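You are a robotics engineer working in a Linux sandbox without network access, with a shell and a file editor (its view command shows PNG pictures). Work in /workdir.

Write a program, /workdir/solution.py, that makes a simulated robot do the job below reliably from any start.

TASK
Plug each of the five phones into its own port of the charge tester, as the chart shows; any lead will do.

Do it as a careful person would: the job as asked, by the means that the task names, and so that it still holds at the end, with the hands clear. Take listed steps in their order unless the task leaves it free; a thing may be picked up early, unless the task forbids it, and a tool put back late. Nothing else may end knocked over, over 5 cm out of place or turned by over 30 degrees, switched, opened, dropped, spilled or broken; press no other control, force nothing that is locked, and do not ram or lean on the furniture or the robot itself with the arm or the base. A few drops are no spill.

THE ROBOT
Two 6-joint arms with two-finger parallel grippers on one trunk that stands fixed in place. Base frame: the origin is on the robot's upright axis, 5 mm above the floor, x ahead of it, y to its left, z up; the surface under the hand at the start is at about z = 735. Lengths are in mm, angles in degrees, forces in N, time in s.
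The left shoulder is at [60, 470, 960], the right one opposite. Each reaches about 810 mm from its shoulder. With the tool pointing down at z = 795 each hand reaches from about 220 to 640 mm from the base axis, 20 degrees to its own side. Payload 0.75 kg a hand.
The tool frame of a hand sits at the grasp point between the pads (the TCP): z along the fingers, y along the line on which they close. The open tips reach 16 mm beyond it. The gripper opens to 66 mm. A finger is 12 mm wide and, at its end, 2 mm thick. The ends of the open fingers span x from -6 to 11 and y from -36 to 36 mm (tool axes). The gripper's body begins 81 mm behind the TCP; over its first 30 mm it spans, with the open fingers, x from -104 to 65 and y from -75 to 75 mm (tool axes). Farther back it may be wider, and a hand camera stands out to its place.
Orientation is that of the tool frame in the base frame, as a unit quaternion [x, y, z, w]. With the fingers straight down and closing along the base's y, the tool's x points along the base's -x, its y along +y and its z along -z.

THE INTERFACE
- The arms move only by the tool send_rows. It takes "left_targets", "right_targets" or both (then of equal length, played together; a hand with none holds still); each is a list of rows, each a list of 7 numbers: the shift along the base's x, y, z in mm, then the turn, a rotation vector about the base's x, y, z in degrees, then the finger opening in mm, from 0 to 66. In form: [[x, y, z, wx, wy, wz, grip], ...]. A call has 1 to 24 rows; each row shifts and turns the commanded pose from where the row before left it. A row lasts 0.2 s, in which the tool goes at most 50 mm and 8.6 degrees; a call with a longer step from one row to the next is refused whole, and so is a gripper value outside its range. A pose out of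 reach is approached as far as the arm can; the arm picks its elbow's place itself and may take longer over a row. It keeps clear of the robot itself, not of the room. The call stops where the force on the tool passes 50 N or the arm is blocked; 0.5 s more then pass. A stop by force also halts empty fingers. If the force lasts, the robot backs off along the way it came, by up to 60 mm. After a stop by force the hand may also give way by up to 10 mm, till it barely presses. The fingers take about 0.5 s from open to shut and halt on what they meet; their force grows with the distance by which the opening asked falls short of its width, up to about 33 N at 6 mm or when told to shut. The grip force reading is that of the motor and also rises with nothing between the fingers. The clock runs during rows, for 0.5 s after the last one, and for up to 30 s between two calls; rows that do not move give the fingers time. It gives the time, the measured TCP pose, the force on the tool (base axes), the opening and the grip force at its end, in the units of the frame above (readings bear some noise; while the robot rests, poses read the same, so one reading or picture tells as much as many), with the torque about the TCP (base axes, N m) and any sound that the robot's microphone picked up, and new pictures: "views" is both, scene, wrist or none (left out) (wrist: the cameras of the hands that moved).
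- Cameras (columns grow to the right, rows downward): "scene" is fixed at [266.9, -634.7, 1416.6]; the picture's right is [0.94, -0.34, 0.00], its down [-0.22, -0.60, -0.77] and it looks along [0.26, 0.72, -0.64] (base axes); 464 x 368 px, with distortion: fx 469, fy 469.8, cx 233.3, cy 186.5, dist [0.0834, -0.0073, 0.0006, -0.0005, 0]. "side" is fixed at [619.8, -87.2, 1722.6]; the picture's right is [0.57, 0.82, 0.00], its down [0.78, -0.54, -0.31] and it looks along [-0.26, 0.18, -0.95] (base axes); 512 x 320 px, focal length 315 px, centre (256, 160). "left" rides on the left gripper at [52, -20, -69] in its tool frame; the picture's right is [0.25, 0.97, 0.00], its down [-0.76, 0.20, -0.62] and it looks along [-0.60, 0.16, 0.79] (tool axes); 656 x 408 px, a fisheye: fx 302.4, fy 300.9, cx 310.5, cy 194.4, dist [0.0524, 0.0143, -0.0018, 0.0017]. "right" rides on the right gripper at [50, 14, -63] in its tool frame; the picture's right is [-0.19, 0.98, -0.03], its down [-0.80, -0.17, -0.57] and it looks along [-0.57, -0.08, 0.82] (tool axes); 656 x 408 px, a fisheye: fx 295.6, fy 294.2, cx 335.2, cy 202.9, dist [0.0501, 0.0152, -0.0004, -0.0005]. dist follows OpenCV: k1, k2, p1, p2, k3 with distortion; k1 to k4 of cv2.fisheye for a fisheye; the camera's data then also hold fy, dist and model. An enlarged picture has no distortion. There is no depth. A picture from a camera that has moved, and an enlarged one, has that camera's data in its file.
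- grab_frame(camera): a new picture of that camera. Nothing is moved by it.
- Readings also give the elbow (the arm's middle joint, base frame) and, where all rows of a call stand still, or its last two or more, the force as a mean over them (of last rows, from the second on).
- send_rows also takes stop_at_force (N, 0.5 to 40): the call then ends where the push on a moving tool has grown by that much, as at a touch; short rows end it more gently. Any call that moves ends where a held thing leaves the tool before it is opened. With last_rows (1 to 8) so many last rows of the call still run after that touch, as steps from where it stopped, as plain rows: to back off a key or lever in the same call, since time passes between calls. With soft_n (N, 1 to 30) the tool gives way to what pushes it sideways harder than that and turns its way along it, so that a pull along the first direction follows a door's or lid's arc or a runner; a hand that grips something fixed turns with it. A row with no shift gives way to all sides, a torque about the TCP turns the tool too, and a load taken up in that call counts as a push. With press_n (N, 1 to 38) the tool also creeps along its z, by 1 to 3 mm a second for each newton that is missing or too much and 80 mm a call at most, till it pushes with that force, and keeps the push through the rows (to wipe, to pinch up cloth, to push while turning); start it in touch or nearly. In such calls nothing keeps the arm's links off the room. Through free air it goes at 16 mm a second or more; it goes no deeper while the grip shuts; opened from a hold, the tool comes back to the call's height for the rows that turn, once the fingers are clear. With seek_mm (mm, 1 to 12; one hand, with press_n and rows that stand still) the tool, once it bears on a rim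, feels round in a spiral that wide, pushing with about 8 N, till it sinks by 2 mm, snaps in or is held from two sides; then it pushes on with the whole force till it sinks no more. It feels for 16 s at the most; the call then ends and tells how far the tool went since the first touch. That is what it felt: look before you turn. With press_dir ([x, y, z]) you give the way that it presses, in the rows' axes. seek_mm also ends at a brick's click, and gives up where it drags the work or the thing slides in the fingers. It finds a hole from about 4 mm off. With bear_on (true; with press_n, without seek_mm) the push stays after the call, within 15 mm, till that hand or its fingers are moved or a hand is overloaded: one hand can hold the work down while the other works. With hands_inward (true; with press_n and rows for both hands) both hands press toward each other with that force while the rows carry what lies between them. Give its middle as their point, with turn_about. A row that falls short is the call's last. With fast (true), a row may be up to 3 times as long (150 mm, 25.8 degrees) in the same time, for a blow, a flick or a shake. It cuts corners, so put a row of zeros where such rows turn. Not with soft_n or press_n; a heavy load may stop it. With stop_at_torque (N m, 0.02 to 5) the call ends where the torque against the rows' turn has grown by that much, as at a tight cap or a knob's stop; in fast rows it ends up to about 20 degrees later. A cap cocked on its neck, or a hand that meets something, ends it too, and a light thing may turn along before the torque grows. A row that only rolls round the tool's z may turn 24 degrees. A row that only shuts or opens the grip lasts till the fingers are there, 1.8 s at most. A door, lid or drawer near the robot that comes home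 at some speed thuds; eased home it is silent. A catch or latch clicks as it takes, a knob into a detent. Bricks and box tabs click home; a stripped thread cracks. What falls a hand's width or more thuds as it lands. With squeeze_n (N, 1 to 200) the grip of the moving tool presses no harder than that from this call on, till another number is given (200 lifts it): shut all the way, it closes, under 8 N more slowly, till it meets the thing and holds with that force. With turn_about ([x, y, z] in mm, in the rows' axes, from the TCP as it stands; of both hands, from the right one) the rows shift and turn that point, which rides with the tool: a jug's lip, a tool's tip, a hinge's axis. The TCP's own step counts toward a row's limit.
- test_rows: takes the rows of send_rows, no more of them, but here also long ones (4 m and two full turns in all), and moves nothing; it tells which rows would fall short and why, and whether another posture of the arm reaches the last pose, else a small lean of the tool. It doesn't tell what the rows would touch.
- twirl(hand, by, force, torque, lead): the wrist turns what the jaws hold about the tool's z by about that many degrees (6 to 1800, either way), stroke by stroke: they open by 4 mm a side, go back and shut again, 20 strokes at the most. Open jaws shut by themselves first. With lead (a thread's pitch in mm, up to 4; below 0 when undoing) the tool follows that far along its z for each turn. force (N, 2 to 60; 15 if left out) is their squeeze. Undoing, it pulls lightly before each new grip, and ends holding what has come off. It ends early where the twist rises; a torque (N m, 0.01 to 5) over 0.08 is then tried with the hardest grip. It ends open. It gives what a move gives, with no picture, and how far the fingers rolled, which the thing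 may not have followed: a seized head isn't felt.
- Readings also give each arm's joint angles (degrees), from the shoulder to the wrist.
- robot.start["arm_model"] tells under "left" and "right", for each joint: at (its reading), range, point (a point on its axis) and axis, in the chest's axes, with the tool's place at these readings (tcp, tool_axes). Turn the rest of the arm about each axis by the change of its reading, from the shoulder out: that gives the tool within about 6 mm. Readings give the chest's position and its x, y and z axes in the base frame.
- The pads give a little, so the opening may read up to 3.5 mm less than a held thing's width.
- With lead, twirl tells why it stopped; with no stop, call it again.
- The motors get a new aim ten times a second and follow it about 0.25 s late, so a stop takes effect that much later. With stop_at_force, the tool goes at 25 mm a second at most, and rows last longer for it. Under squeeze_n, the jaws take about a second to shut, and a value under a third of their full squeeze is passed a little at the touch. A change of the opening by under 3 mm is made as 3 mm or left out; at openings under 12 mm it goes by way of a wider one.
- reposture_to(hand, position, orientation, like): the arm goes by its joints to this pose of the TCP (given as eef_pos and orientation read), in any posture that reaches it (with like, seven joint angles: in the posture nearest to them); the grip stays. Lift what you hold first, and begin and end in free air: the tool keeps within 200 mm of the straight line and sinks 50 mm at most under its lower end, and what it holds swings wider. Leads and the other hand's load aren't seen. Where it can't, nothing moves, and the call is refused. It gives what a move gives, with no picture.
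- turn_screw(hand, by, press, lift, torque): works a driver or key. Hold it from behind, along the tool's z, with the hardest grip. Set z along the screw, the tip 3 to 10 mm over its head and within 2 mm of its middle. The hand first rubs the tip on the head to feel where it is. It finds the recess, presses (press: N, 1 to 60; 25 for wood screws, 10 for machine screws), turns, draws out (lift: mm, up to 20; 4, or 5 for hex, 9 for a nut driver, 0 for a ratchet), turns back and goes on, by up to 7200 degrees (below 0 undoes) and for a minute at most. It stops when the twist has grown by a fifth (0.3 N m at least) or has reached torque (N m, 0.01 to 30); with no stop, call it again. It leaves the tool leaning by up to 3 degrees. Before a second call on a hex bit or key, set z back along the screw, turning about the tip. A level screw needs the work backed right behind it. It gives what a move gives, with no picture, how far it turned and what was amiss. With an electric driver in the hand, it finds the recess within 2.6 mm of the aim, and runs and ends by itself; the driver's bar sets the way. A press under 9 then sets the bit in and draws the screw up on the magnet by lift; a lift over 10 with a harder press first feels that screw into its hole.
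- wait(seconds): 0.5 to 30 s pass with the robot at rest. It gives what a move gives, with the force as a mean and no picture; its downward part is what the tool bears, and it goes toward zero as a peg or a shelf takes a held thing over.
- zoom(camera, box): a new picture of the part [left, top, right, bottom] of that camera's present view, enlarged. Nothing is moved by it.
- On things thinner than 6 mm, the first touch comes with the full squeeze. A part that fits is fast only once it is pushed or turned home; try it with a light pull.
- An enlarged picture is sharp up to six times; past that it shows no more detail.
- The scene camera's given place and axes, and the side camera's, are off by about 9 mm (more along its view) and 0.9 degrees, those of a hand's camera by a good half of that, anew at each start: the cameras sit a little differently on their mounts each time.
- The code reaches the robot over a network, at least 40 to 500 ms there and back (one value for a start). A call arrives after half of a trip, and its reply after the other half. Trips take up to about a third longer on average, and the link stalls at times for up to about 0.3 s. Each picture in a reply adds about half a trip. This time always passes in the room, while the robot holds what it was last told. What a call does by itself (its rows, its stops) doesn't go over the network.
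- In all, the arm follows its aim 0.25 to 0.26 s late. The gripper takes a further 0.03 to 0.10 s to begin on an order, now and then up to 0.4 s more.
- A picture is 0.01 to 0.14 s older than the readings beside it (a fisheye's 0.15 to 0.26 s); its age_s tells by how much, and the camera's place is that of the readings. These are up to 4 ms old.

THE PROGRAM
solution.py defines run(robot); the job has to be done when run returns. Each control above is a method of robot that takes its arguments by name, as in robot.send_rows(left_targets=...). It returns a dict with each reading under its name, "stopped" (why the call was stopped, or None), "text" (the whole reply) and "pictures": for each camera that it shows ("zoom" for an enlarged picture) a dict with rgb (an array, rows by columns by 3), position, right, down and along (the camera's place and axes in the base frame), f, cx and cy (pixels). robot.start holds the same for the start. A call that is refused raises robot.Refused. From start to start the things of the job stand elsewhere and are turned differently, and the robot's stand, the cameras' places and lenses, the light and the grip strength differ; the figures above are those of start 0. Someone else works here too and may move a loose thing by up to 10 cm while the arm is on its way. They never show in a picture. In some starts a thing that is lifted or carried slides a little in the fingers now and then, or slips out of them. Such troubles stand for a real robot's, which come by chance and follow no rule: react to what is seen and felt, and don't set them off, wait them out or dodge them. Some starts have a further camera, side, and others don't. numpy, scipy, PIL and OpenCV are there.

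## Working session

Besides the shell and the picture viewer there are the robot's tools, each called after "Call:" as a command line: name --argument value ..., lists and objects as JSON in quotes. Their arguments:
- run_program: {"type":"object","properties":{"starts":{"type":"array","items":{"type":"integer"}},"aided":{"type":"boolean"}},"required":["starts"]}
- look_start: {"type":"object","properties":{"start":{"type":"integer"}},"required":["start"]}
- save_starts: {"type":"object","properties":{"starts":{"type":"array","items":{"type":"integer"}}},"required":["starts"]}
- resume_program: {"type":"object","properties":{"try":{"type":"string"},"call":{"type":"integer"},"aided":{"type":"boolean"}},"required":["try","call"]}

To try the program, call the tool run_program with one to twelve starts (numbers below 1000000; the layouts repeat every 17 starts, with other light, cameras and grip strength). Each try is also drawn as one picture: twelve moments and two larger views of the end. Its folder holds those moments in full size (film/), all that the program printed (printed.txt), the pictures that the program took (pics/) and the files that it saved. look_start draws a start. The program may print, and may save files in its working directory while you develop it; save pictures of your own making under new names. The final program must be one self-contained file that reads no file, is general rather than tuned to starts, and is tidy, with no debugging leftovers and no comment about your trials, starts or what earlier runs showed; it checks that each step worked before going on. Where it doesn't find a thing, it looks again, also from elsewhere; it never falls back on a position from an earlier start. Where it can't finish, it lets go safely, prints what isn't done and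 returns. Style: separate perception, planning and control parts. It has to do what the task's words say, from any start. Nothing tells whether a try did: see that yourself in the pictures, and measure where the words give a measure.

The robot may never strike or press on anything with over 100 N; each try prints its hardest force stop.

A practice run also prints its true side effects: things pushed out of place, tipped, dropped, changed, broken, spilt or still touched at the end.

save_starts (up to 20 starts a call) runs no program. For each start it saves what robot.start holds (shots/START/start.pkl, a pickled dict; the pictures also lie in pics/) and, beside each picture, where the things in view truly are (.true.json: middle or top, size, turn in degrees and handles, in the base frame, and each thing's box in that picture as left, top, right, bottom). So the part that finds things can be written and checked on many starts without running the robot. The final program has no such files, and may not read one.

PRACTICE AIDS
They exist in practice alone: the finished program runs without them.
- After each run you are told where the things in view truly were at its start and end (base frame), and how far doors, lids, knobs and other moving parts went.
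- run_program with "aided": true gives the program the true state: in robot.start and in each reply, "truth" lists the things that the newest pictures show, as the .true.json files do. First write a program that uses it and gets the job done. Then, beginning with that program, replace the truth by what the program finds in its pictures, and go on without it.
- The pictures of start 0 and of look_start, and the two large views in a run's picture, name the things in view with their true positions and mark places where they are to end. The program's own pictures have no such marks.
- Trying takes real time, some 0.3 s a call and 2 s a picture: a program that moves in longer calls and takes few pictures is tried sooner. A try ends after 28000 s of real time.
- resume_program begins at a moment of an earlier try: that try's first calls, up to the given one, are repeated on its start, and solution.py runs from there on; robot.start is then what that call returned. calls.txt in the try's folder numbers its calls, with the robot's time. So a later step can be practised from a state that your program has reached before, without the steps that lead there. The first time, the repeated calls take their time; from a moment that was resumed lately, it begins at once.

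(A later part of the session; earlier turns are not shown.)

```bash
cd /workdir && cat src/b_vision.py src/c_model.py
```

```text
# ======================================================================================================================
# Perception: pictures, and fitting the outlines of known shapes to them
# ======================================================================================================================

def sample(image, pixels):
    flat = pixels.reshape(-1, pixels.shape[-2], 2).astype(np.float32)
    values = cv2.remap(image, flat, None, cv2.INTER_LINEAR)
    return values.reshape(pixels.shape[:-1] + image.shape[2:])


class View:
    """An undistorted picture, with the pose of its camera and of the tool that carries the camera."""

    def __init__(self, picture, camera, tool=None):
        self.rgb = picture["rgb"].astype(np.float32)
        self.size = np.array(self.rgb.shape[1::-1])
        self.focal, self.centre = picture["f"], np.array([picture["cx"], picture["cy"]])
        self.camera, self.tool = camera, tool
        self._edges = {}

    @property
    def eye(self):
        return self.camera[:3, 3]

    def project(self, points):
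        seen = (points - self.eye) @ self.camera[:3, :3]
        return seen[..., :2] / np.maximum(seen[..., 2:], 1e-3) * self.focal + self.centre

    def shows(self, points, margin=2):
        pixels = self.project(points)
        return ((pixels > margin) & (pixels < self.size - 1 - margin)).all(-1)

    def on_level(self, pixels, height):
        flat = (np.asarray(pixels, float) - self.centre) / self.focal
        rays = np.concatenate([flat, np.ones_like(flat[..., :1])], -1) @ self.camera[:3, :3].T
        return self.eye + rays * (height - self.eye[2]) / np.minimum(rays[..., 2:], -0.05)

    def colours(self, points):
        return sample(self.rgb, self.project(points))

    def edges(self, blur):
        """The direction of the edge at each pixel, as a vector at twice its angle that is about 1 long on any edge
        which stands out from the grain, whatever its contrast."""
        if not self._edges:
            smooth = cv2.GaussianBlur(self.rgb, (0, 0), 1.2)
            dx, dy = (cv2.Scharr(smooth, -1, *order) / 32 for order in ((1, 0), (0, 1)))
            xx, yy, xy = (dx * dx).sum(2), (dy * dy).sum(2), (dx * dy).sum(2)
            energy = xx + yy
            floor = 8 * np.median(energy) + 1 + 0.5 * cv2.dilate(energy, np.ones((5, 5), np.uint8))
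            self._edges[0] = np.dstack([xx - yy, 2 * xy]) * (1.5 / (energy + floor))[..., None].astype(np.float32)
        if blur not in self._edges:
            self._edges[blur] = cv2.GaussianBlur(self._edges[0], (0, 0), blur)
        return self._edges[blur]

    def trace(self, shape, frame, scale=1.0):
        """The points of a shape's outline that are in sight, with their pixels, normals and weights."""
        points, tangents, weights = shape.outline(apply(inverse(frame), self.eye) / scale)
        pixels = self.project(apply(frame, points * scale))
        along = self.project(apply(frame, (points + 0.01 * tangents) * scale)) - pixels
        weights = weights * np.linalg.norm(along, axis=1)
        return points, pixels, unit(along)[:, ::-1] * (1, -1), weights / weights.clip(0).sum()


def doubled(normals):
    return np.c_[normals[:, 0] ** 2 - normals[:, 1] ** 2, 2 * normals[:, 0] * normals[:, 1]]


def strokes(lines, spacing):
    """Points along (start, end, weight) lines, with the piece of line and the weight that each stands for."""
    starts, ends, weights = (np.array(part, float) for part in zip(*lines))
    counts = np.maximum(1, np.round(np.linalg.norm(ends - starts, axis=1) / spacing)).astype(int)
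    line = np.repeat(np.arange(len(counts)), counts)
    pieces = ((ends - starts) / counts[:, None])[line]
    rank = np.arange(len(line)) - np.repeat(np.cumsum(counts) - counts, counts)
    return starts[line] + pieces * (rank[:, None] + 0.5), pieces, weights[line]


@dataclass
class Fit:
    frame: np.ndarray
    scale: float
    quality: float

    @property
    def place(self):
        return self.frame[:3, 3]


def align(sights, frame, spread, scale=1.0, count=250):
    """Fit a shape to one or more (view, shape) pairs by an annealed search round a first guess.

    spread tells how far the guess may be off: three shifts and three turns in its own axes, and its relative size.
    """
    spread = np.array(spread, float)
    free = np.diag(spread)[spread > 0]
    chance = np.random.default_rng(0)

    def placed(guess):
        change = guess @ free
        return frame @ pose(change[:3], change[3:6]), scale * (1 + change[6])

    def pixels_of(view, points, guesses):
        changes = guesses @ free
        turned = points @ rotation(changes[:, 3:6]).transpose(0, 2, 1) * scale * (1 + changes[:, 6, None, None])
        return view.project(apply(frame, turned + changes[:, None, :3]))

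    def scores(traces, guesses, blur):
        return np.mean([np.tensordot(sample(view.edges(blur), pixels_of(view, points, guesses)),
                                     doubled(normals) * weights[:, None], 2)
                        for view, (points, _, normals, weights) in traces], 0)

    best, step = np.zeros((1, len(free))), None
    while step is None or step > 0.15:
        traces = [(view, view.trace(shape, *placed(best[0]))) for view, shape in sights]
        metric = 0
        for view, (points, pixels, normals, weights) in traces:
            rates = ((pixels_of(view, points, best[0] + 1e-3 * np.eye(len(free))) - pixels) * normals).sum(2) * 1e3
            metric = metric + (rates * weights) @ rates.T / len(traces)
        if step is None:
            step = max(np.sqrt(np.trace(metric)) / 4, 1.5)
            guesses = chance.normal(size=(5 * count, len(free)))
        else:
            scatter = np.linalg.inv(metric * len(free) / step ** 2 + 4 * np.eye(len(free)))
            guesses = best[chance.integers(len(best), size=count)]
            guesses = guesses + chance.normal(size=guesses.shape) @ np.linalg.cholesky(scatter).T
            step *= 0.72
        guesses = np.vstack([best, guesses])
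        blur = 2 ** int(np.clip(np.round(np.log2(step)), 0, 3))
        merit = scores(traces, guesses, blur) * np.hypot(1, blur / 1.5) - 0.004 * (guesses ** 2).sum(1)
        best = guesses[np.argsort(-merit)[:25 if step > 1.5 else 8]]
    return Fit(*placed(best[0]), scores(traces, best[:1], 1)[0])


def scan(view, shape, height, headings, scale=1.0, tiles=3, most=12):
    """Rough poses of a level shape at a known height, wherever the picture resembles it; the best come first."""
    reach = 48
    edges = cv2.copyMakeBorder(view.edges(2)[::2, ::2], *[reach] * 4, cv2.BORDER_CONSTANT)
    rows, columns = (np.linspace(0, n - 2 * reach, tiles + 1).astype(int) for n in edges.shape[:2])
    scores = np.zeros((len(headings), rows[-1], columns[-1]), np.float32)
    for (top, bottom), (left, right) in itertools.product(zip(rows, rows[1:]), zip(columns, columns[1:])):
        middle = np.array([left + right, top + bottom])
        for index, heading in enumerate(headings):
            _, pixels, normals, weights = view.trace(shape, level(view.on_level(middle, height), heading), scale)
            cells = np.clip(np.round((pixels - middle) / 2).astype(int), -reach, reach) + reach
            (u, v), (width, depth) = cells.min(0), np.ptp(cells, axis=0)
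            pattern = np.zeros((depth + 1, width + 1, 2), np.float32)
            np.add.at(pattern, (cells[:, 1] - v, cells[:, 0] - u), doubled(normals) * weights[:, None])
            window = edges[top + v:bottom + v + depth, left + u:right + u + width]
            scores[index, top:bottom, left:right] = cv2.matchTemplate(window, pattern, cv2.TM_CCORR)
    peak = scores.max(0)
    spots = np.argwhere((peak == cv2.dilate(peak, np.ones((7, 7), np.uint8))) & (peak > 0.12))
    spots = sorted(spots, key=lambda spot: -peak[tuple(spot)])[:most]
    return [level(view.on_level((2 * u, 2 * v), height), headings[scores[:, v, u].argmax()]) for v, u in spots]


# ======================================================================================================================
# Perception: the shapes of fingers, sockets and plugs
# ======================================================================================================================

class Fingers:
    """The ends of both fingers in the tool's frame, at a given opening."""
    RIM = np.array([[13.75, 15.05, -14], [7.85, 1.8, 16], [8, 0, 16], [-2.1, 0, 16], [-12.6, 2.9, -14]])
    SOLID = Solid(np.vstack([RIM, [[-2.1, 1.8, 16], [-12.6, 15.05, -14], [14, 2.9, -14]]]))

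    def __init__(self, opening):
        self.offset = np.array([0, opening / 2, 0])

    def outline(self, eye):
        rims = [(self.RIM + self.offset) * (1, side, 1) for side in (1, -1)]
        return strokes([(a, b, 1) for rim in rims for a, b in zip(rim, rim[1:])], 1.5)

    def hide(self, eye, points):
        return np.any([self.SOLID.hides(eye * flip - self.offset, points * flip - self.offset)
                       for flip in ((1, 1, 1), (1, -1, 1))], 0)


class Rim:
    """The frame round a socket's mouth."""

    def __init__(self, width, height, border):
        lines = []
        for extra in (0, border):
            corners = np.array([[0, 1, 1], [0, -1, 1], [0, -1, -1], [0, 1, -1]]) * (0, width / 2 + extra,
                                                                                    height / 2 + extra)
            lines += [(a, b, 1 + (a[1] == b[1])) for a, b in zip(corners, np.roll(corners, 1, 0))]
        self.lines = strokes(lines, 1.2)

    def outline(self, eye):
        return self.lines


class PlugShape:
    """A rounded body about the origin, with a metal nose ahead of it and a sleeve and the cord behind."""
    ROUNDING, SLEEVE, CORD = 1.2, 8.0, 1.8

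    def __init__(self, body, nose):
        self.half, self.nose = np.array(body) / 2, np.array(nose) * (1, 0.5, 0.5)
        self.reach = self.half[0] + self.nose[0]
        self.core = Solid(grid((1, -1), (1, -1), (1, -1)) * (self.half - 0.5))
        ring = np.array([[0, np.cos(a), np.sin(a)] for a in np.arange(6) * np.pi / 3])
        self.sleeve = Solid(np.vstack([ring * 3.6 - (self.half[0], 0, 0), ring * 2.2 - (self.half[0] + 14, 0, 0)]))

    def body_lines(self, eye):
        lines, axes = [], np.eye(3)
        for i, j, k in ((0, 1, 2), (1, 2, 0), (2, 0, 1)):
            for one, other in itertools.product((axes[j], -axes[j]), (axes[k], -axes[k])):
                middle = (one + other) * (self.half - self.ROUNDING)
                a, b = (eye - middle) @ one, (eye - middle) @ other
                if max(a, b) > 0:
                    crease = min(a, b) > 0
                    bulge = one + other if crease else one * abs(b) + other * abs(a)
                    middle = middle + self.ROUNDING * bulge / np.sqrt(bulge @ bulge)
                    span = axes[i] * (self.half[i] - self.ROUNDING)
                    lines.append((middle - span, middle + span, 0.4 if crease else 1))
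        return lines

    def outline(self, eye):
        front, (_, y, z) = self.half[0], self.nose
        end = self.reach - 1
        sides = [z if abs(eye[1]) < y or side * eye[1] < 0 else -z for side in (1, -1)]
        nose = [((front, y, sides[0]), (end, y, sides[0]), 0.7), ((front, -y, sides[1]), (end, -y, sides[1]), 0.7),
                ((end, y, z), (end, -y, z), 0.7)]
        tail = []
        for out in unit(np.array([[0, eye[2], -eye[1]], [0, -eye[2], eye[1]]])):
            neck = np.array([-front - self.SLEEVE, 0, 0])
            tail += [(out * 3.2 - (front, 0, 0), out * 2.15 + neck, 1),
                     (out * self.CORD + neck, out * self.CORD + neck - (6, 0, 0), 0.7)]
        body, rest = strokes(self.body_lines(eye), 1.5), strokes(nose + tail, 1.5)
        seen = ~np.r_[self.sleeve.hides(eye, body[0]), self.core.hides(eye, rest[0])]
        return tuple(np.concatenate(parts)[seen] for parts in zip(body, rest))


class PlainTopped:
    """A plug's shape for searching: edges along its top count against it, since cords have them."""

    def __init__(self, shape):
        x, y, z = shape.half
        self.shape = shape
        self.top = strokes([((3 - x, across, z), (x - 3, across, z), -0.7) for across in np.linspace(3 - y, y - 3, 3)], 3)

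    def outline(self, eye):
        points, tangents, weights = self.shape.outline(eye)
        weights = weights * (1 + (np.abs(tangents[:, 0]) < 1e-6))
        return tuple(np.concatenate(parts) for parts in zip((points, tangents, weights), self.top))


@dataclass(eq=False)
class Kind:
    """A kind of plug and the socket that takes it, at their nominal size."""
    name: str
    plug: PlugShape
    rim: Rim


WIDE = Kind("wide", PlugShape((23, 16, 9), (10, 12, 4.5)), Rim(13.25, 5.7, 0.65))
SLIM = Kind("slim", PlugShape((22, 11.8, 7.6), (6.5, 8.3, 2.6)), Rim(9.1, 3.45, 0.55))


# ======================================================================================================================
# Perception: where the arms truly are
# ======================================================================================================================

class TrueArm:
    """An arm whose links are off from the motors' angles, by a fixed amount and by yielding to their weight."""
    SPREAD = np.array([0.8, 0.6, 0.8, 2.5, 1.2, 3.5] + [0.06, 0.12, 0.8, 0.8] + [0.7] * 3 + [0.3] * 3)
    LEAST_BEND, LEAST_ELBOW = 10, 24

    def __init__(self, chain):
        self.chain, self.errors = chain, np.zeros(len(self.SPREAD))

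    def effects(self, angles):
        """The turn of each link for a unit of each error of the joints."""
        return np.c_[np.eye(6), np.diag(self.chain.weight(angles))[:, 1:5]]

    def offsets(self, angles):
        return self.effects(angles) @ self.errors[:-6]

    @property
    def fingers(self):
        return pose(self.errors[-6:-3], self.errors[-3:])

    def tool(self, angles):
        return self.chain.forward(angles + self.offsets(angles)) @ self.fingers

    def sensitivity(self, angles, spot):
        """The shift of a spot in the tool's frame for a unit of each error."""
        links = angles + self.offsets(angles)
        axes = self.chain.forward(links)[:3, :3]
        return np.c_[self.chain.jacobian(links, spot)[:3] @ self.effects(angles), axes,
                     axes @ np.radians(np.cross(np.eye(3), spot)).T]

    def solve(self, target, near):
        """The motor angles for a true pose, or None where that is out of reach or the wrist nearly straight."""
        links = self.chain.solve(target @ inverse(self.fingers), near)
        if links is None:
            return None
        angles = links - self.offsets(links - self.offsets(links))
        return angles if self.margin(angles) > 0 else None

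    def reaches(self, target):
        return self.posture(target) is not None

    def posture(self, target):
        """The motor angles at which the arm arrives at a pose when it comes from above, or None."""
        path = self.path(self.chain.zero, [target], 150)
        return path and path[-1]

    def margin(self, angles):
        low, high = self.chain.limits.T
        return min((angles - low).min() - 3, (high - angles).min() - 3, angles[4] - self.LEAST_BEND,
                   angles[2] - self.LEAST_ELBOW)

    def path(self, angles, targets, step):
        """Motor angles along straight lines through true poses, or None."""
        path, start = [angles], self.tool(angles)
        for target in targets:
            change = difference(target, start)
            count = int(max(np.linalg.norm(change[:3]), 4.5 * np.linalg.norm(change[3:])) / step) + 1
            for part in np.arange(1, count + 1) / count:
                between = pose(turn=change[3:] * part) @ start
                between[:3, 3] = start[:3, 3] + change[:3] * part
                angles = self.solve(between, path[-1])
                if angles is not None:
                    path.append(angles)
            if angles is None:
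                return None
            start = target
        return path[1:]


@dataclass(eq=False)
class Socket:
    kind: Kind
    name: str
    frame: np.ndarray = None


class Rig:
    """The row of ports and phones. Every sighting of a socket refines the row and the models of both arms."""
    PORT_PITCH, PORT_HEIGHT = 32, 42

    def __init__(self, models, first, last):
        self.models, self.sightings = models, []
        self.ports = [Socket(WIDE, f"port {number}") for number in range(1, 6)]
        self.phones = []
        heading = np.degrees(np.arctan2(last[0] - first[0], first[1] - last[1]))
        self.guess = np.r_[(first + last) / 2, heading, self.PORT_PITCH, 0, 0]
        self.spread = np.array([100, 100, 15, 30, 3, 8, 4.0])
        self.values = self.guess.copy()
        self.lay_out()

    @property
    def sockets(self):
        return self.ports + self.phones

    @property
    def frame(self):
        return level(self.values[:3], self.values[3])

    @property
    def table(self):
        return self.values[2] - self.PORT_HEIGHT * self.scale(WIDE)

    def scale(self, kind):
        return self.values[4] / self.PORT_PITCH if kind is WIDE else 1.0

    def places(self, values):
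        """The values are the middle port's place, the row's heading, the ports' pitch, how far the phones lie
        behind and above the ports, and each phone's own offset."""
        ports = np.outer(2 - np.arange(5), (0, values[4], 0))
        phones = values[7:].reshape(-1, 3) + (values[5], 0, values[6])
        return apply(level(values[:3], values[3]), np.vstack([ports, phones]))

    def lay_out(self):
        for socket, place in zip(self.sockets, self.places(self.values)):
            socket.frame = level(place, self.values[3])

    def add_phone(self, across):
        self.phones.append(Socket(SLIM, "phone"))
        self.guess, self.values = np.r_[self.guess, 0, across, 0], np.r_[self.values, 0, across, 0]
        self.spread = np.r_[self.spread, 1, 30, 0.2]
        self.lay_out()
        return self.phones[-1]

    def note(self, arm, view, socket, place):
        """Keep the line of sight to a socket, in the frame of the tool."""
        eye, spot = apply(inverse(view.tool), [view.eye, place])
        across = np.linalg.svd([spot - eye])[2][1:]
        self.sightings.append((arm.model, arm.angles, socket, eye, across / (0.15 + 0.001 * np.linalg.norm(spot - eye))))

    def adjust(self):
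        size = len(TrueArm.SPREAD)
        spread = np.r_[np.tile(TrueArm.SPREAD, len(self.models)), self.spread]
        for _ in range(3):
            places = self.places(self.values)
            rates = np.array([self.places(self.values + step) - places for step in 0.01 * np.eye(len(self.values))]) / 0.01
            rows = [np.diag(1 / spread)]
            misses = [np.concatenate([model.errors for model in self.models] + [self.values - self.guess]) / spread]
            for model, angles, socket, eye, across in self.sightings:
                index, first, tool = self.sockets.index(socket), size * self.models.index(model), model.tool(angles)
                spot = apply(inverse(tool), places[index])
                row = np.zeros((3, len(spread)))
                row[:, first:first + size] = -model.sensitivity(angles, spot)
                row[:, -len(self.values):] = rates[:, index].T
                miss = across @ (spot - eye)
                trust = (1 + miss @ miss / 4) ** -0.25
                rows.append(trust * across @ tool[:3, :3].T @ row)
                misses.append(trust * miss)
            step = -np.linalg.lstsq(np.vstack(rows), np.concatenate(misses), rcond=None)[0]
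            for model, part in zip(self.models, step[:-len(self.values)].reshape(-1, size)):
                model.errors = model.errors + part
            self.values = self.values + step[-len(self.values):]
        self.lay_out()
```

```bash
cd /workdir && cat src/d_find.py src/f_arm.py
```

```text
# ======================================================================================================================
# Perception: finding things
# ======================================================================================================================

TABLE_GUESS = 737
PHONE_SOCKET_HEIGHT = 39.5


class BehindFingers:
    """A shape, less what the fingers hide of it."""

    def __init__(self, shape, frame, view, opening):
        self.shape, self.to_tool, self.fingers = shape, inverse(view.tool) @ frame, Fingers(opening)

    def outline(self, eye):
        points, tangents, weights = self.shape.outline(eye)
        hidden = self.fingers.hide(apply(self.to_tool, eye), apply(self.to_tool, points))
        return points, tangents, weights * np.where(hidden, 0.01, 1)


def in_sight(view, points, opening):
    to_tool = inverse(view.tool)
    return view.shows(points) & ~Fingers(opening).hide(apply(to_tool, view.eye), apply(to_tool, points))


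def find_fingers(views, openings):
    """Where the fingers are seen, in the frame in which the tool is thought to be."""
    sights = [(view, Fingers(opening)) for view, opening in zip(views, openings)]
    for view in views:
        view.camera = inverse(view.tool) @ view.camera
    rough = align(sights, np.eye(4), [5, 5, 5, 0, 0, 0, 0], count=500)
    return align(sights, rough.frame, [0.5, 0.5, 0.5, 0.7, 0.7, 0.7, 0])


def find_rims(view, kind, height, headings):
    fits = [align([(view, kind.rim)], frame, [1, 1, 0, 0, 0, 7, 0.07], count=80)
            for frame in scan(view, kind.rim, height, headings, tiles=5, most=20)]
    return [fit for fit in fits if fit.quality > 0.42]


def find_ports(views):
    """Five evenly spaced rims in a row, from left to right, each as (view, place); None if there are none."""
    found = [(view, fit.place) for view in views
             for fit in find_rims(view, WIDE, TABLE_GUESS + Rig.PORT_HEIGHT, [-20, -7, 7, 20])]
    places = np.array([place for _, place in found])
    best, least = None, 7
    for first, last in itertools.permutations(places, 2):
        length = np.linalg.norm(first - last)
        if 3.2 < length / Rig.PORT_PITCH < 5 and first[1] - last[1] > 0.75 * length:
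            gaps = np.linalg.norm(np.linspace(first, last, 5)[:, None] - places, axis=2)
            if gaps.min(1).sum() < least:
                best, least = [found[index] for index in gaps.argmin(1)], gaps.min(1).sum()
    return best


def case_colour(view, frame):
    return np.median(view.colours(apply(frame, grid((0,), (-18, -14, -10, 10, 14, 18), (-2, 0, 2)))), 0)


def find_phones(view, rig):
    """The sockets of phones that lie in line with the ports, each as (place, colour of the case)."""
    found = []
    for fit in find_rims(view, SLIM, rig.table + PHONE_SOCKET_HEIGHT, [heading_of(rig.frame)]):
        behind, across, _ = apply(inverse(rig.frame), fit.place)
        case = case_colour(view, fit.frame)
        mouth = np.median(view.colours(apply(fit.frame, grid((0,), (-3, -1, 1, 3), (-0.7, 0, 0.7)))), 0)
        if abs(behind) < 22 and abs(across) > 100 and case.max() > 1.25 * mouth.max() + 8:
            found.append((fit.place, case))
    return found


def find_socket(view, socket, scale, opening, spread):
    """The fit of a socket near its expected place, or None where too little of it shows."""
    if in_sight(view, apply(socket.frame, socket.kind.rim.lines[0] * 1.2), opening).mean() < 0.7:
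        return None
    shape = BehindFingers(socket.kind.rim, socket.frame, view, opening)
    fit = align([(view, shape)], socket.frame, [0, spread, spread, 0.7, 0, 0, 0.02], scale, count=400)
    return fit if fit.quality > 0.47 else None


def chroma(colour):
    """Hue and saturation as a point in a plane."""
    hue, saturation, _ = cv2.cvtColor(np.float32([[colour]]), cv2.COLOR_RGB2HSV)[0, 0]
    return saturation * np.array([np.cos(np.radians(hue)), np.sin(np.radians(hue))])


def read_chart(view):
    """The colours of the chart's column of five swatches, from the top down; None if it doesn't show."""
    plain = (np.linalg.norm(view.edges(1), axis=2) < 0.25).astype(np.uint8)
    _, labels, stats, middles = cv2.connectedComponentsWithStats(plain, connectivity=4)
    patches = []
    for label in np.flatnonzero((stats[:, 4] > 150) & (stats[:, 4] < 9000)):
        sides = sorted(cv2.minAreaRect(np.argwhere(labels == label))[1])
        if stats[label, 4] > 0.78 * sides[0] * sides[1] and 1.4 * sides[0] < sides[1] < 4.5 * sides[0]:
            patches.append(label)
    down = -unit(view.camera[2, :2])
    best, least = None, 0.1
    for top, bottom in itertools.permutations(patches, 2):
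        span = middles[bottom] - middles[top]
        if unit(span) @ down > 0.8:
            gaps = np.linalg.norm(np.linspace(middles[top], middles[bottom], 5)[:, None] - middles[patches], axis=2)
            column = np.array(patches)[gaps.argmin(1)]
            unevenness = gaps.min(1).max() / np.linalg.norm(span)
            if unevenness < least and stats[column, 4].max() < 2.2 * stats[column, 4].min():
                colours = [np.median(view.rgb[labels == label], 0) for label in column]
                if min(np.linalg.norm(chroma(a) - chroma(b)) for a, b in itertools.combinations(colours, 2)) > 0.1:
                    best, least = colours, unevenness
    return best


def match_colours(swatches, cases):
    """For each swatch, the index of the phone of that colour."""
    costs = [[np.sum((chroma(swatch) - chroma(case)) ** 2) for case in cases] for swatch in swatches]
    return linear_sum_assignment(costs)[1]


@dataclass(eq=False)
class Plug:
    kind: Kind
    colour: str
    frame: np.ndarray
    merit: float
    view: View

    @property
    def place(self):
        return self.frame[:3, 3]

    def __str__(self):
        return f"{self.colour} {self.kind.name} plug"


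def table_colour(view, place):
    spots = grid(np.arange(-45, 46, 5), np.arange(-45, 46, 5), (-4,)) + place
    colours = view.colours(spots)[view.shows(spots)]
    return np.median(colours[colours.sum(1) >= np.percentile(colours.sum(1), 40)], 0)


def colour_name(colour, table):
    hue, saturation, value = cv2.cvtColor(np.float32([[colour / (table + 1)]]), cv2.COLOR_RGB2HSV)[0, 0]
    if saturation < 0.25 or saturation * value < 0.14:
        return "black" if value < 0.66 else "white"
    names = ("red", "orange", "yellow", "green", "blue", "purple", "pink", "red")
    return names[np.searchsorted((12, 40, 75, 195, 247, 305, 345), hue)]


def find_plugs(view, rig):
    """Everything in a view of the table that may be a plug."""
    plugs = []
    for kind in (WIDE, SLIM):
        shape, scale = PlainTopped(kind.plug), rig.scale(kind)
        x, y, z = kind.plug.half * scale
        top = grid(np.linspace(3 - x, x - 3, 6), np.linspace(2.5 - y, y - 2.5, 5), (z,))
        for frame in scan(view, shape, rig.table + z, np.arange(-180, 180, 10), scale, tiles=4, most=20):
            if apply(inverse(rig.frame), frame[:3, 3])[0] > 60:
                continue
            fit = align([(view, shape)], frame, [1.5, 1.5, 0, 0, 0, 6, 0.015], scale, count=100)
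            colours = view.colours(apply(fit.frame, top))
            colour, table = np.median(colours, 0), table_colour(view, fit.place)
            plug = Plug(kind, colour_name(colour, table), fit.frame, fit.quality, view)
            plug.extra = (colour, table, np.percentile(np.linalg.norm(colours - colour, axis=1), 80))
            plugs.append(plug)
    return plugs


# ======================================================================================================================
# Control: one arm with its gripper and camera
# ======================================================================================================================

def camera_pose(picture):
    frame = pose(picture["position"])
    frame[:3, :3] = Rotation.from_matrix(np.array([picture[key] for key in ("right", "down", "along")]).T).as_matrix()
    return frame


class Arm:
    """Moves a tool to true poses, making up for the sag and the friction of the soft joints."""
    STIFFNESS = np.radians([43, 265, 227, 78, 37, 10.4])
    FRICTION = np.array([0.135, 0.2, 0.48, 0.3, 0.26, 0.28])
    FRICTION_BY_LOAD = np.array([0, 0.08, 0, 0, 0, 0])
    SAG_BY_LOAD = np.array([0, 0.145, 0.15, 0.8, 0.3, 0])

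    def __init__(self, robot, name):
        self.robot, self.name, self.side = robot, name, 1 if name == "left" else -1
        self.chain = Chain(robot.start["arm_model"][name], np.round(robot.start["chest position"]))
        self.model = TrueArm(self.chain)
        self.take_in(robot.start)
        self.command, self.opening = self.reading, 66.0
        self.learnt = np.zeros((2, 6))
        self.lens = robot.grab_frame(camera=name)["pictures"][name]
        self.given_mount = self.mount = inverse(self.reading) @ camera_pose(self.lens)

    def take_in(self, reply):
        """Note the readings; the pose refines the joint angles, which are rounded coarsely."""
        self.reading = pose(reply[self.name + "_eef_pos"])
        self.reading[:3, :3] = Rotation.from_quat(reply[self.name + "_orientation"]).as_matrix()
        angles = np.array(reply[self.name + "_joint angles"])[Chain.JOINTS]
        self.angles = self.refined(angles, self.reading)
        self.width = reply[self.name + "_gripper_width"]
        self.snapped = "snap" in reply["text"]

    def refined(self, angles, *readings):
        trust = len(readings) / np.repeat([0.12, 0.06], 3) ** 2
        error = np.mean([difference(reading, self.chain.forward(angles)) for reading in readings], 0)
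        jacobian = self.chain.jacobian(angles)
        weighted = jacobian.T * trust
        return angles + np.linalg.solve(weighted @ jacobian + np.eye(6) / 0.03 ** 2, weighted @ error)

    @property
    def tool(self):
        return self.model.tool(self.angles)

    @property
    def aim(self):
        """The joint angles that the motors are told to hold."""
        aim = self.chain.solve(self.command, self.angles)
        return self.angles if aim is None else aim

    def lead(self, angles, direction):
        """How far each motor's aim has to lie ahead of its joint while that moves in a given direction."""
        load = self.chain.weight(angles)
        friction = self.FRICTION + self.FRICTION_BY_LOAD * np.abs(load) + self.learnt[1]
        return direction * friction - self.SAG_BY_LOAD * load + self.learnt[0]

    def send(self, rows, **options):
        for first in range(0, len(rows), 24):
            part = [[*map(float, row), float(self.opening)] for row in rows[first:first + 24]]
            reply = self.robot.send_rows(**{self.name + "_targets": part}, **options)
            snapped = self.snapped and first > 0
            self.take_in(reply)
            self.snapped |= snapped
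            if reply["stopped"]:
                self.command = self.chain.forward(self.angles + self.lead(self.angles, 0))
                raise Trouble(f"the {self.name} arm was stopped: {reply['stopped']}")
            for row in part:
                place = self.command[:3, 3] + row[:3]
                self.command = pose(turn=row[3:6]) @ self.command
                self.command[:3, 3] = place

    def drive(self, aims, rest=3):
        """Give the motors one aim after another, then let the arm settle."""
        frames = [self.command] + [self.chain.forward(aim) for aim in aims]
        rows = []
        for before, after in zip(frames, frames[1:]):
            row = difference(after, before)
            count = int(max(np.linalg.norm(row[:3]) / 45, np.linalg.norm(row[3:]) / 8)) + 1
            rows += [row / count] * count
        self.send(rows + [np.zeros(6)] * rest)

    def move(self, *targets, step=25.0):
        """Go through true poses along straight lines, by so many mm a row."""
        path = self.model.path(self.angles, targets, step)
        if path is None:
            raise Trouble(f"the {self.name} arm cannot reach")
        aims, lead, before = [], self.aim - self.angles, self.angles
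        travel = np.zeros(6)
        for angles in path:
            change = angles - before
            travel = np.where(change * travel > 0, travel + change, change)
            lead = np.where(np.abs(travel) > 0.03, self.lead(angles, np.sign(travel)), lead)
            aims.append(angles + lead)
            before = angles
        self.drive(aims)
        miss = np.clip(path[-1] - self.angles, -0.3, 0.3) * (np.abs(travel) > 0.3)
        self.learnt += 0.15 * np.array([miss, miss * np.sign(travel)])

    def grip(self, opening):
        self.opening = opening
        self.send([np.zeros(6)] * 3)

    def park(self):
        """Rise, go aside and tell the robot the commanded pose afresh, since rows can only shift it."""
        rest = pose((340, self.side * 380, 1040)) @ DOWN
        raised = pose((0, 0, max(0, 900 - self.tool[2, 3]))) @ self.tool
        self.move(raised, rest, step=35)
        self.take_in(self.robot.reposture_to(hand=self.name, position=rest[:3, 3].tolist(), orientation=[0, 1, 0, 0]))
        self.command = rest

    def look(self, place, half):
        """An enlarged view of the square round a place that spans 2 * half pixels of the fisheye picture."""
        x, y, z = apply(inverse(self.tool @ self.mount), place)
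        angle = np.arctan2(np.hypot(x, y), z)
        bent = angle * np.polyval([*self.lens["dist"][::-1], 1], angle ** 2) * unit(np.array([x, y]))
        middle = bent * (self.lens["f"], self.lens["fy"]) + (self.lens["cx"], self.lens["cy"])
        u, v = (int(n) for n in np.clip(middle, half, np.array(self.lens["rgb"].shape[1::-1]) - half))
        picture = self.robot.zoom(camera=self.name, box=[u - half, v - half, u + half, v + half])["pictures"]["zoom"]
        self.angles = self.refined(self.angles, camera_pose(picture) @ inverse(self.given_mount))
        return View(picture, self.tool @ self.mount, self.tool)
```

```bash
cd /workdir && cat src/g_survey.py dev/debug.py dev/e10.py tmp/lib.py tmp/t8.py
```

```text
# ======================================================================================================================
# Control: looking round
# ======================================================================================================================

def calibrate_camera(arm):
    """Find the camera's true place on the hand from how it sees the fingers."""
    for x, y in ((300, 120), (260, 200), (340, 60), (240, 100)):
        arm.move(hand_pose((x, arm.side * y, TABLE_GUESS + 120), 0, 0))
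        views, openings = [], []
        for opening in (26, 60):
            arm.grip(opening)
            views.append(arm.look(apply(arm.tool, (2, 0, 10)), 80 + opening))
            openings.append(arm.width)
        fit = find_fingers(views, openings)
        if fit.quality > 0.4:
            arm.mount, arm.opening = inverse(fit.frame) @ arm.mount, 66
            return
    raise Trouble(f"the {arm.name} camera does not make out its fingers")


def face(arm, place, heading, back, up, lean):
    """Bring the hand before a place, or as near to that as the arm reaches."""
    outward = np.degrees(np.arctan2(*(place - arm.chain.points[0])[1::-1]))
    for farther, part, less in ((0, 0, 0), (0, 0, 15), (0, 0.25, 0), (30, 0.3, 0), (60, 0.5, 0), (100, 0.65, 0),
                                (150, 0.8, 0), (200, 0.85, 0), (260, 0.9, 0)):
        turned = heading + part * (outward - heading)
        stance = apply(level(place, turned), (-back - farther, 0, min(up + 0.4 * farther + 50 * part, 170)))
        target = hand_pose(stance, turned, lean - less)
        if arm.model.reaches(target):
            return arm.move(target)
    raise Trouble(f"the {arm.name} arm gets no view of {np.round(place)}")


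def seek_tester(arms):
    """A first guess of the rig, from wherever one of the hands sees its ports."""
    for (x, y, heading), arm in itertools.product(((370, 70, 0), (390, 210, 10), (440, 80, -15), (310, 60, 0)), arms):
        arm.move(hand_pose((x, arm.side * y, TABLE_GUESS + 195), arm.side * heading, 38))
        ahead = level(arm.tool[:3, 3] * (1, 1, 0), arm.side * heading)
        ports = find_ports([arm.look(apply(ahead, (170, across, TABLE_GUESS + 40)), 110) for across in (-150, 0, 150)])
        arm.park()
        if ports:
            return Rig([each.model for each in arms], ports[0][1], ports[-1][1])
    raise Trouble("the tester's ports are nowhere to be seen")


def sight_ports(arm, rig):
    """Show an arm that is not yet calibrated all five ports, so that it cannot take one for another."""
    for stance in ((130, 140, 30), (170, 150, 38), (110, 100, 33)):
        face(arm, rig.frame[:3, 3], heading_of(rig.frame), *stance)
        ports = find_ports([arm.look(rig.frame[:3, 3], 120)])
        if ports:
            for socket, (view, place) in zip(rig.ports, ports):
                rig.note(arm, view, socket, place)
            return rig.adjust()
    raise Trouble(f"the {arm.name} camera does not find the tester's ports")


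def sight_sockets(arm, rig, place, spread):
    view = arm.look(place, 100)
    for socket in rig.sockets:
        fit = find_socket(view, socket, rig.scale(socket.kind), arm.width, spread)
        if fit:
            rig.note(arm, view, socket, fit.place)
    rig.adjust()


def sight_phones(arm, rig, colours, stance):
    for across in arm.side * np.array([140, 220, 300]):
        place = apply(rig.frame, (0, across, 0))
        face(arm, place, heading_of(rig.frame), *stance)
        view = arm.look(place, 110)
        for spot, colour in find_phones(view, rig):
            known = [phone for phone in rig.phones if np.linalg.norm(phone.frame[:3, 3] - spot) < 50]
            if not known:
                phone = rig.add_phone(apply(inverse(rig.frame), spot)[1])
                colours[phone] = colour
                rig.note(arm, view, phone, spot)
        rig.adjust()


def survey(arms):
    """Find the ports and the phones with their colours, and calibrate both arms on them."""
    rig, colours = seek_tester(arms), {}
    arms = sorted(arms, key=lambda arm: -arm.side * rig.frame[1, 3])
    for arm in arms:
        calibrate_camera(arm)
        sight_ports(arm, rig)
        for turn, back, up, lean, spread in ((-20, 100, 90, 35, 6), (10, 80, 70, 22, 5), (-30, 60, 35, 30, 4),
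                                             (0, 50, 20, 35, 3)):
            place = apply(rig.frame, (0, arm.side * 16, 0))
            face(arm, place, heading_of(rig.frame) + arm.side * turn, back, up, lean)
            sight_sockets(arm, rig, place, spread)
        sight_phones(arm, rig, colours, (85, 85, 22))
        arm.park()
    for stance, arm in itertools.product(((70, 50, 30), (100, 110, 18)), arms):
        if len(rig.phones) < 5:
            sight_phones(arm, rig, colours, stance)
            arm.park()
    if len(rig.phones) < 5:
        raise Trouble(f"only {len(rig.phones)} phones are to be seen")
    for arm in arms:
        for phone in [phone for phone in rig.phones if apply(inverse(rig.frame), phone.frame[:3, 3])[1] * arm.side > 0]:
            for turn, back, up, lean in ((-20, 60, 70, 12), (15, 45, 20, 30)):
                face(arm, phone.frame[:3, 3], heading_of(rig.frame) + arm.side * turn, back, up, lean)
                sight_sockets(arm, rig, phone.frame[:3, 3], 3)
        arm.park()
    return rig, colours


def sight_chart(arms, rig):
    for (across, height), arm in itertools.product(((60, 290), (180, 250), (-100, 330)), arms):
        place = apply(rig.frame, (220, across, 110))
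        face(arm, place, heading_of(rig.frame), 290, height - 150, 55)
        swatches = read_chart(arm.look(place, 130))
        arm.park()
        if swatches:
            return swatches
    raise Trouble("the chart cannot be read")


def look_down(arm, place, height, half):
    """A view of the table round a place, from nearly straight above."""
    for back, turn in itertools.product((0.3, 0.45, 0.6), (0, 25, 50, -30)):
        heading = -arm.side * turn
        target = hand_pose(apply(level(place, heading), (45 - back * height, 0, height - 80)), heading, 0)
        if arm.model.reaches(target):
            arm.move(target)
            return arm.look(place, half)
    raise Trouble(f"the {arm.name} arm gets no view of {np.round(place)}")




# ---- debugging layer
import pickle, time, traceback
np.set_printoptions(precision=2, suppress=True, linewidth=220)
LOG = []
def _wrap():
    send, look = Arm.send, Arm.look
    def send2(self, rows, **k):
        try: return send(self, rows, **k)
        finally: LOG.append(dict(kind='send', h=self.name, q=self.angles.copy(), aim=self.aim, width=self.width, snap=self.snapped))
    def look2(self, place, half):
        v = look(self, place, half)
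        import sys
        v.index = sum(l['kind'] == 'view' for l in LOG)
        LOG.append(dict(kind='view', h=self.name, q=self.angles.copy(), png=cv2.imencode('.jpg', v.rgb.astype(np.uint8), [cv2.IMWRITE_JPEG_QUALITY, 98, cv2.IMWRITE_JPEG_SAMPLING_FACTOR, cv2.IMWRITE_JPEG_SAMPLING_FACTOR_444])[1], f=v.focal, c=v.centre,
                        camera=v.camera, tool=v.tool, width=self.width, tag=sys._getframe(1).f_code.co_name, truth=SPY.truth, place=np.array(place), index=v.index))
        return v
    Arm.send, Arm.look = send2, look2
_wrap()
class Spy:
    def __init__(s, robot): s.robot = robot; s.start = robot.start; s.Refused = robot.Refused; s.truth = robot.start.get('truth'); s.last = robot.start; s.calls = 0
    def __getattr__(s, name):
        def call(**k):
            r = getattr(s.robot, name)(**k); s.calls += 1
            if r.get('truth'): s.truth = r['truth']
            if 'left_eef_pos' in r: s.last = r
            extra = [l for l in r['text'].split('\n') if name not in ('zoom', 'grab_frame') and not l.startswith(('t:', 'left_', 'right_', 'chest')) and 'joints allow' not in l]
            if extra: print('   [call %d]' % s.calls, extra)
            return r
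        return call
def run(robot):
    global SPY
    SPY = Spy(robot); t = time.time()
    try: body(SPY)
    except Exception: traceback.print_exc(file=__import__('sys').stdout)
    finally: pickle.dump(({k: v for k, v in robot.start.items() if k != 'pictures'}, LOG), open('log.pkl', 'wb'))
    print('calls', SPY.calls, 'real %.0f cpu %.0f sim %.0f' % (time.time() - t, time.process_time(), SPY.last['t']))
    print(' ' * 3000)
def body(robot):
    arms=[Arm(robot,'left'),Arm(robot,'right')]
    for a in arms: a.park()
    rig,colours=survey(arms)
    R=np.array([unit(a)@(apply(inverse(m.tool(q)),s.frame[:3,3])-e) for m,q,s,e,a in rig.sightings])
    print('rig',rig.values,'table %.1f'%rig.table,'n',len(R),'rms %.2f max %.2f'%(np.sqrt((R**2).mean()),np.abs(R).max()),[sum(x[2] is s for x in rig.sightings) for s in rig.sockets]); [print('  ',a.model.errors) for a in arms]
    LOG.append(dict(kind='rig',values=rig.values,errors=[a.model.errors for a in arms],mounts=[a.mount for a in arms]))
    print('true table',np.median([t['foot_top_z'][0] for t in robot.start['truth'] if 'plug' in t['name']]))
    sw=sight_chart(arms,rig); m=match_colours(sw,[colours[p] for p in rig.phones])
    print('chart',[int(rig.values[8+3*i]) for i in m],np.array([chroma(s) for s in sw]).ravel(),np.array([chroma(colours[rig.phones[i]]) for i in m]).ravel())
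    for a in arms:
        for y in np.arange(-280,361,160):
            p=apply(rig.frame,(-95,y,0)); p[2]=rig.table
            if p[1]*a.side>0: look_down(a,p,290,120)
        a.park()
import pickle,sys,glob,time
sys.path.insert(0,'/workdir/tmp')
from mont import mont
import types
_src=''.join(open(f).read() for f in sorted(glob.glob('/workdir/src/[a-y]_*.py')))
open('/workdir/tmp/sol.py','w').write(_src)
from sol import *
import sol
np.set_printoptions(precision=2,suppress=True,linewidth=200)
def picview(pic):
    T=np.eye(4); T[:3,:3]=np.array([pic['right'],pic['down'],pic['along']]).T; T[:3,3]=pic['position']
    return View(pic,T)
def bgr(view,gamma=1): return np.ascontiguousarray((255*(view.rgb[:,:,::-1]/255)**gamma).astype(np.uint8))
def draw(im,view,shape,frame,scale=1,col=(0,0,255),text=None):
    px=view.trace(shape,frame,scale)[1]
    for u,v in px: cv2.circle(im,(int(round(u*8)),int(round(v*8))),6,col,-1,cv2.LINE_AA,3)
    if text: cv2.putText(im,text,(int(px[:,0].max())+2,int(px[:,1].mean())),0,.45,col,1,cv2.LINE_AA)
def load(run):
    st,log=pickle.load(open(glob.glob('/workdir/runs/%s/log.pkl'%run)[0],'rb')); return st,log
def logview(l,model=None):
    v=View(dict(rgb=cv2.imdecode(l['png'],1),f=l['f'],cx=l['c'][0],cy=l['c'][1]),l['camera'],l['tool'])
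    if model is not None:
        v.tool=model.tool(l['q']); v.camera=v.tool@inverse(l['tool'])@l['camera']
    return v
class Fake:
    def __init__(s,st,log,h):
        s.name=h; s.side=1 if h=='left' else -1; s.chain=Chain(st['arm_model'][h],np.array([0,0,960.])); s.model=TrueArm(s.chain)
        s.L=[l for l in log if l['kind']=='view' and l['h']==h]; s.i=0; s.angles=s.L[0]['q']; s.mount=inverse(s.L[0]['tool'])@s.L[0]['camera']; s.width=66
    tool=property(lambda s:s.model.tool(s.angles))
    def move(s,*a,**k): pass
    park=grip=move
    def look(s,place,half):
        l=s.L[s.i]; s.i+=1; s.angles=l['q']; s.width=l['width']; v=logview(l); v.tool=s.tool; v.camera=s.tool@s.mount; v.l=l; return v
def resid(rig): return np.array([ (lambda T,a:T[:3,:3]@a.T@a@(apply(inverse(T),s.frame[:3,3])-e))(m.tool(q),unit(a)) for m,q,s,e,a in rig.sightings])
def logrig(st,log):
    r=[l for l in log if l['kind']=='rig'][0]; M=[TrueArm(Chain(st['arm_model'][h],np.array([0,0,960.]))) for h in ('left','right')]
    for m,e in zip(M,r['errors']): m.errors=e
    rig=Rig(M,np.array([0,1,0.]),np.zeros(3)); [rig.add_phone(0) for _ in range(5)]; rig.values=r['values']; rig.lay_out(); return rig
def trueplugs(truth):
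    out=[];col=None
    for t in truth:
        if 'charging lead' in t['name']: col=t['name'].split()[0].replace('teal','green')
        if 'plug' in t['name']: out.append((col,t['name'].split()[0],np.array(t['centre']),t['yaw']+90,t))
    return out
from lib import *
rows=[];ims=[]
for run in sorted(glob.glob('runs/01[12]_*')):
    st,log=load(run[5:])
    if not [l for l in log if l['kind']=='rig']: continue
    rig=logrig(st,log); TP=trueplugs(st['truth'])
    for l in log:
        if l.get('tag')!='look_down': continue
        v=logview(l); P=sorted(find_plugs(v,rig),key=lambda p:-p.merit); keep=[]
        for p in P:
            if all(np.linalg.norm(p.place-g.place)>10 for g in keep): keep.append(p)
        im=bgr(v,.8); bad=False; used=set()
        for col,k,c,hd,t in TP:
            if not in_sight(v,c+grid((-20,20),(-20,20),(0,)),66).all(): used|={id(p) for p in keep if np.linalg.norm((p.place-c)[:2])<10}; continue
            m=[p for p in keep if np.linalg.norm((p.place-c)[:2])<10 and p.kind.name==k and abs(wrap(heading_of(p.frame)-hd))<12]
            if not m: print('MISS',run,col,k,c); bad=True; continue
            p=m[0]; used.add(id(p)); hsv=cv2.cvtColor(np.float32([[p.extra[0]/p.extra[1]]]),cv2.COLOR_RGB2HSV)[0,0]
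            rows.append((col,p.merit,p.extra[2],*hsv,*(p.place-c)[:2]))
            if p.colour!=col or p.merit<.45: print('WEAK',run,col,k,p.colour,round(p.merit,2),hsv); bad=True
        for p in keep:
            if id(p) not in used and p.merit>.38: print('FALSE',run,p,round(p.merit,2),p.extra[2].round(),apply(inverse(rig.frame),p.place)); bad=True
            if p.merit>.3: draw(im,v,p.kind.plug,p.frame,rig.scale(p.kind),col=(0,0,255) if p.kind is WIDE else (0,140,0),text='%.2f'%p.merit)
        if bad: ims.append(im)
for col in ('white','black','blue','green','purple'):
    a=np.array([r[1:] for r in rows if r[0]==col]); print(col,len(a),a.min(0),a.max(0))
if ims: mont(ims[:6],'tmp/m.png',3,600)
```

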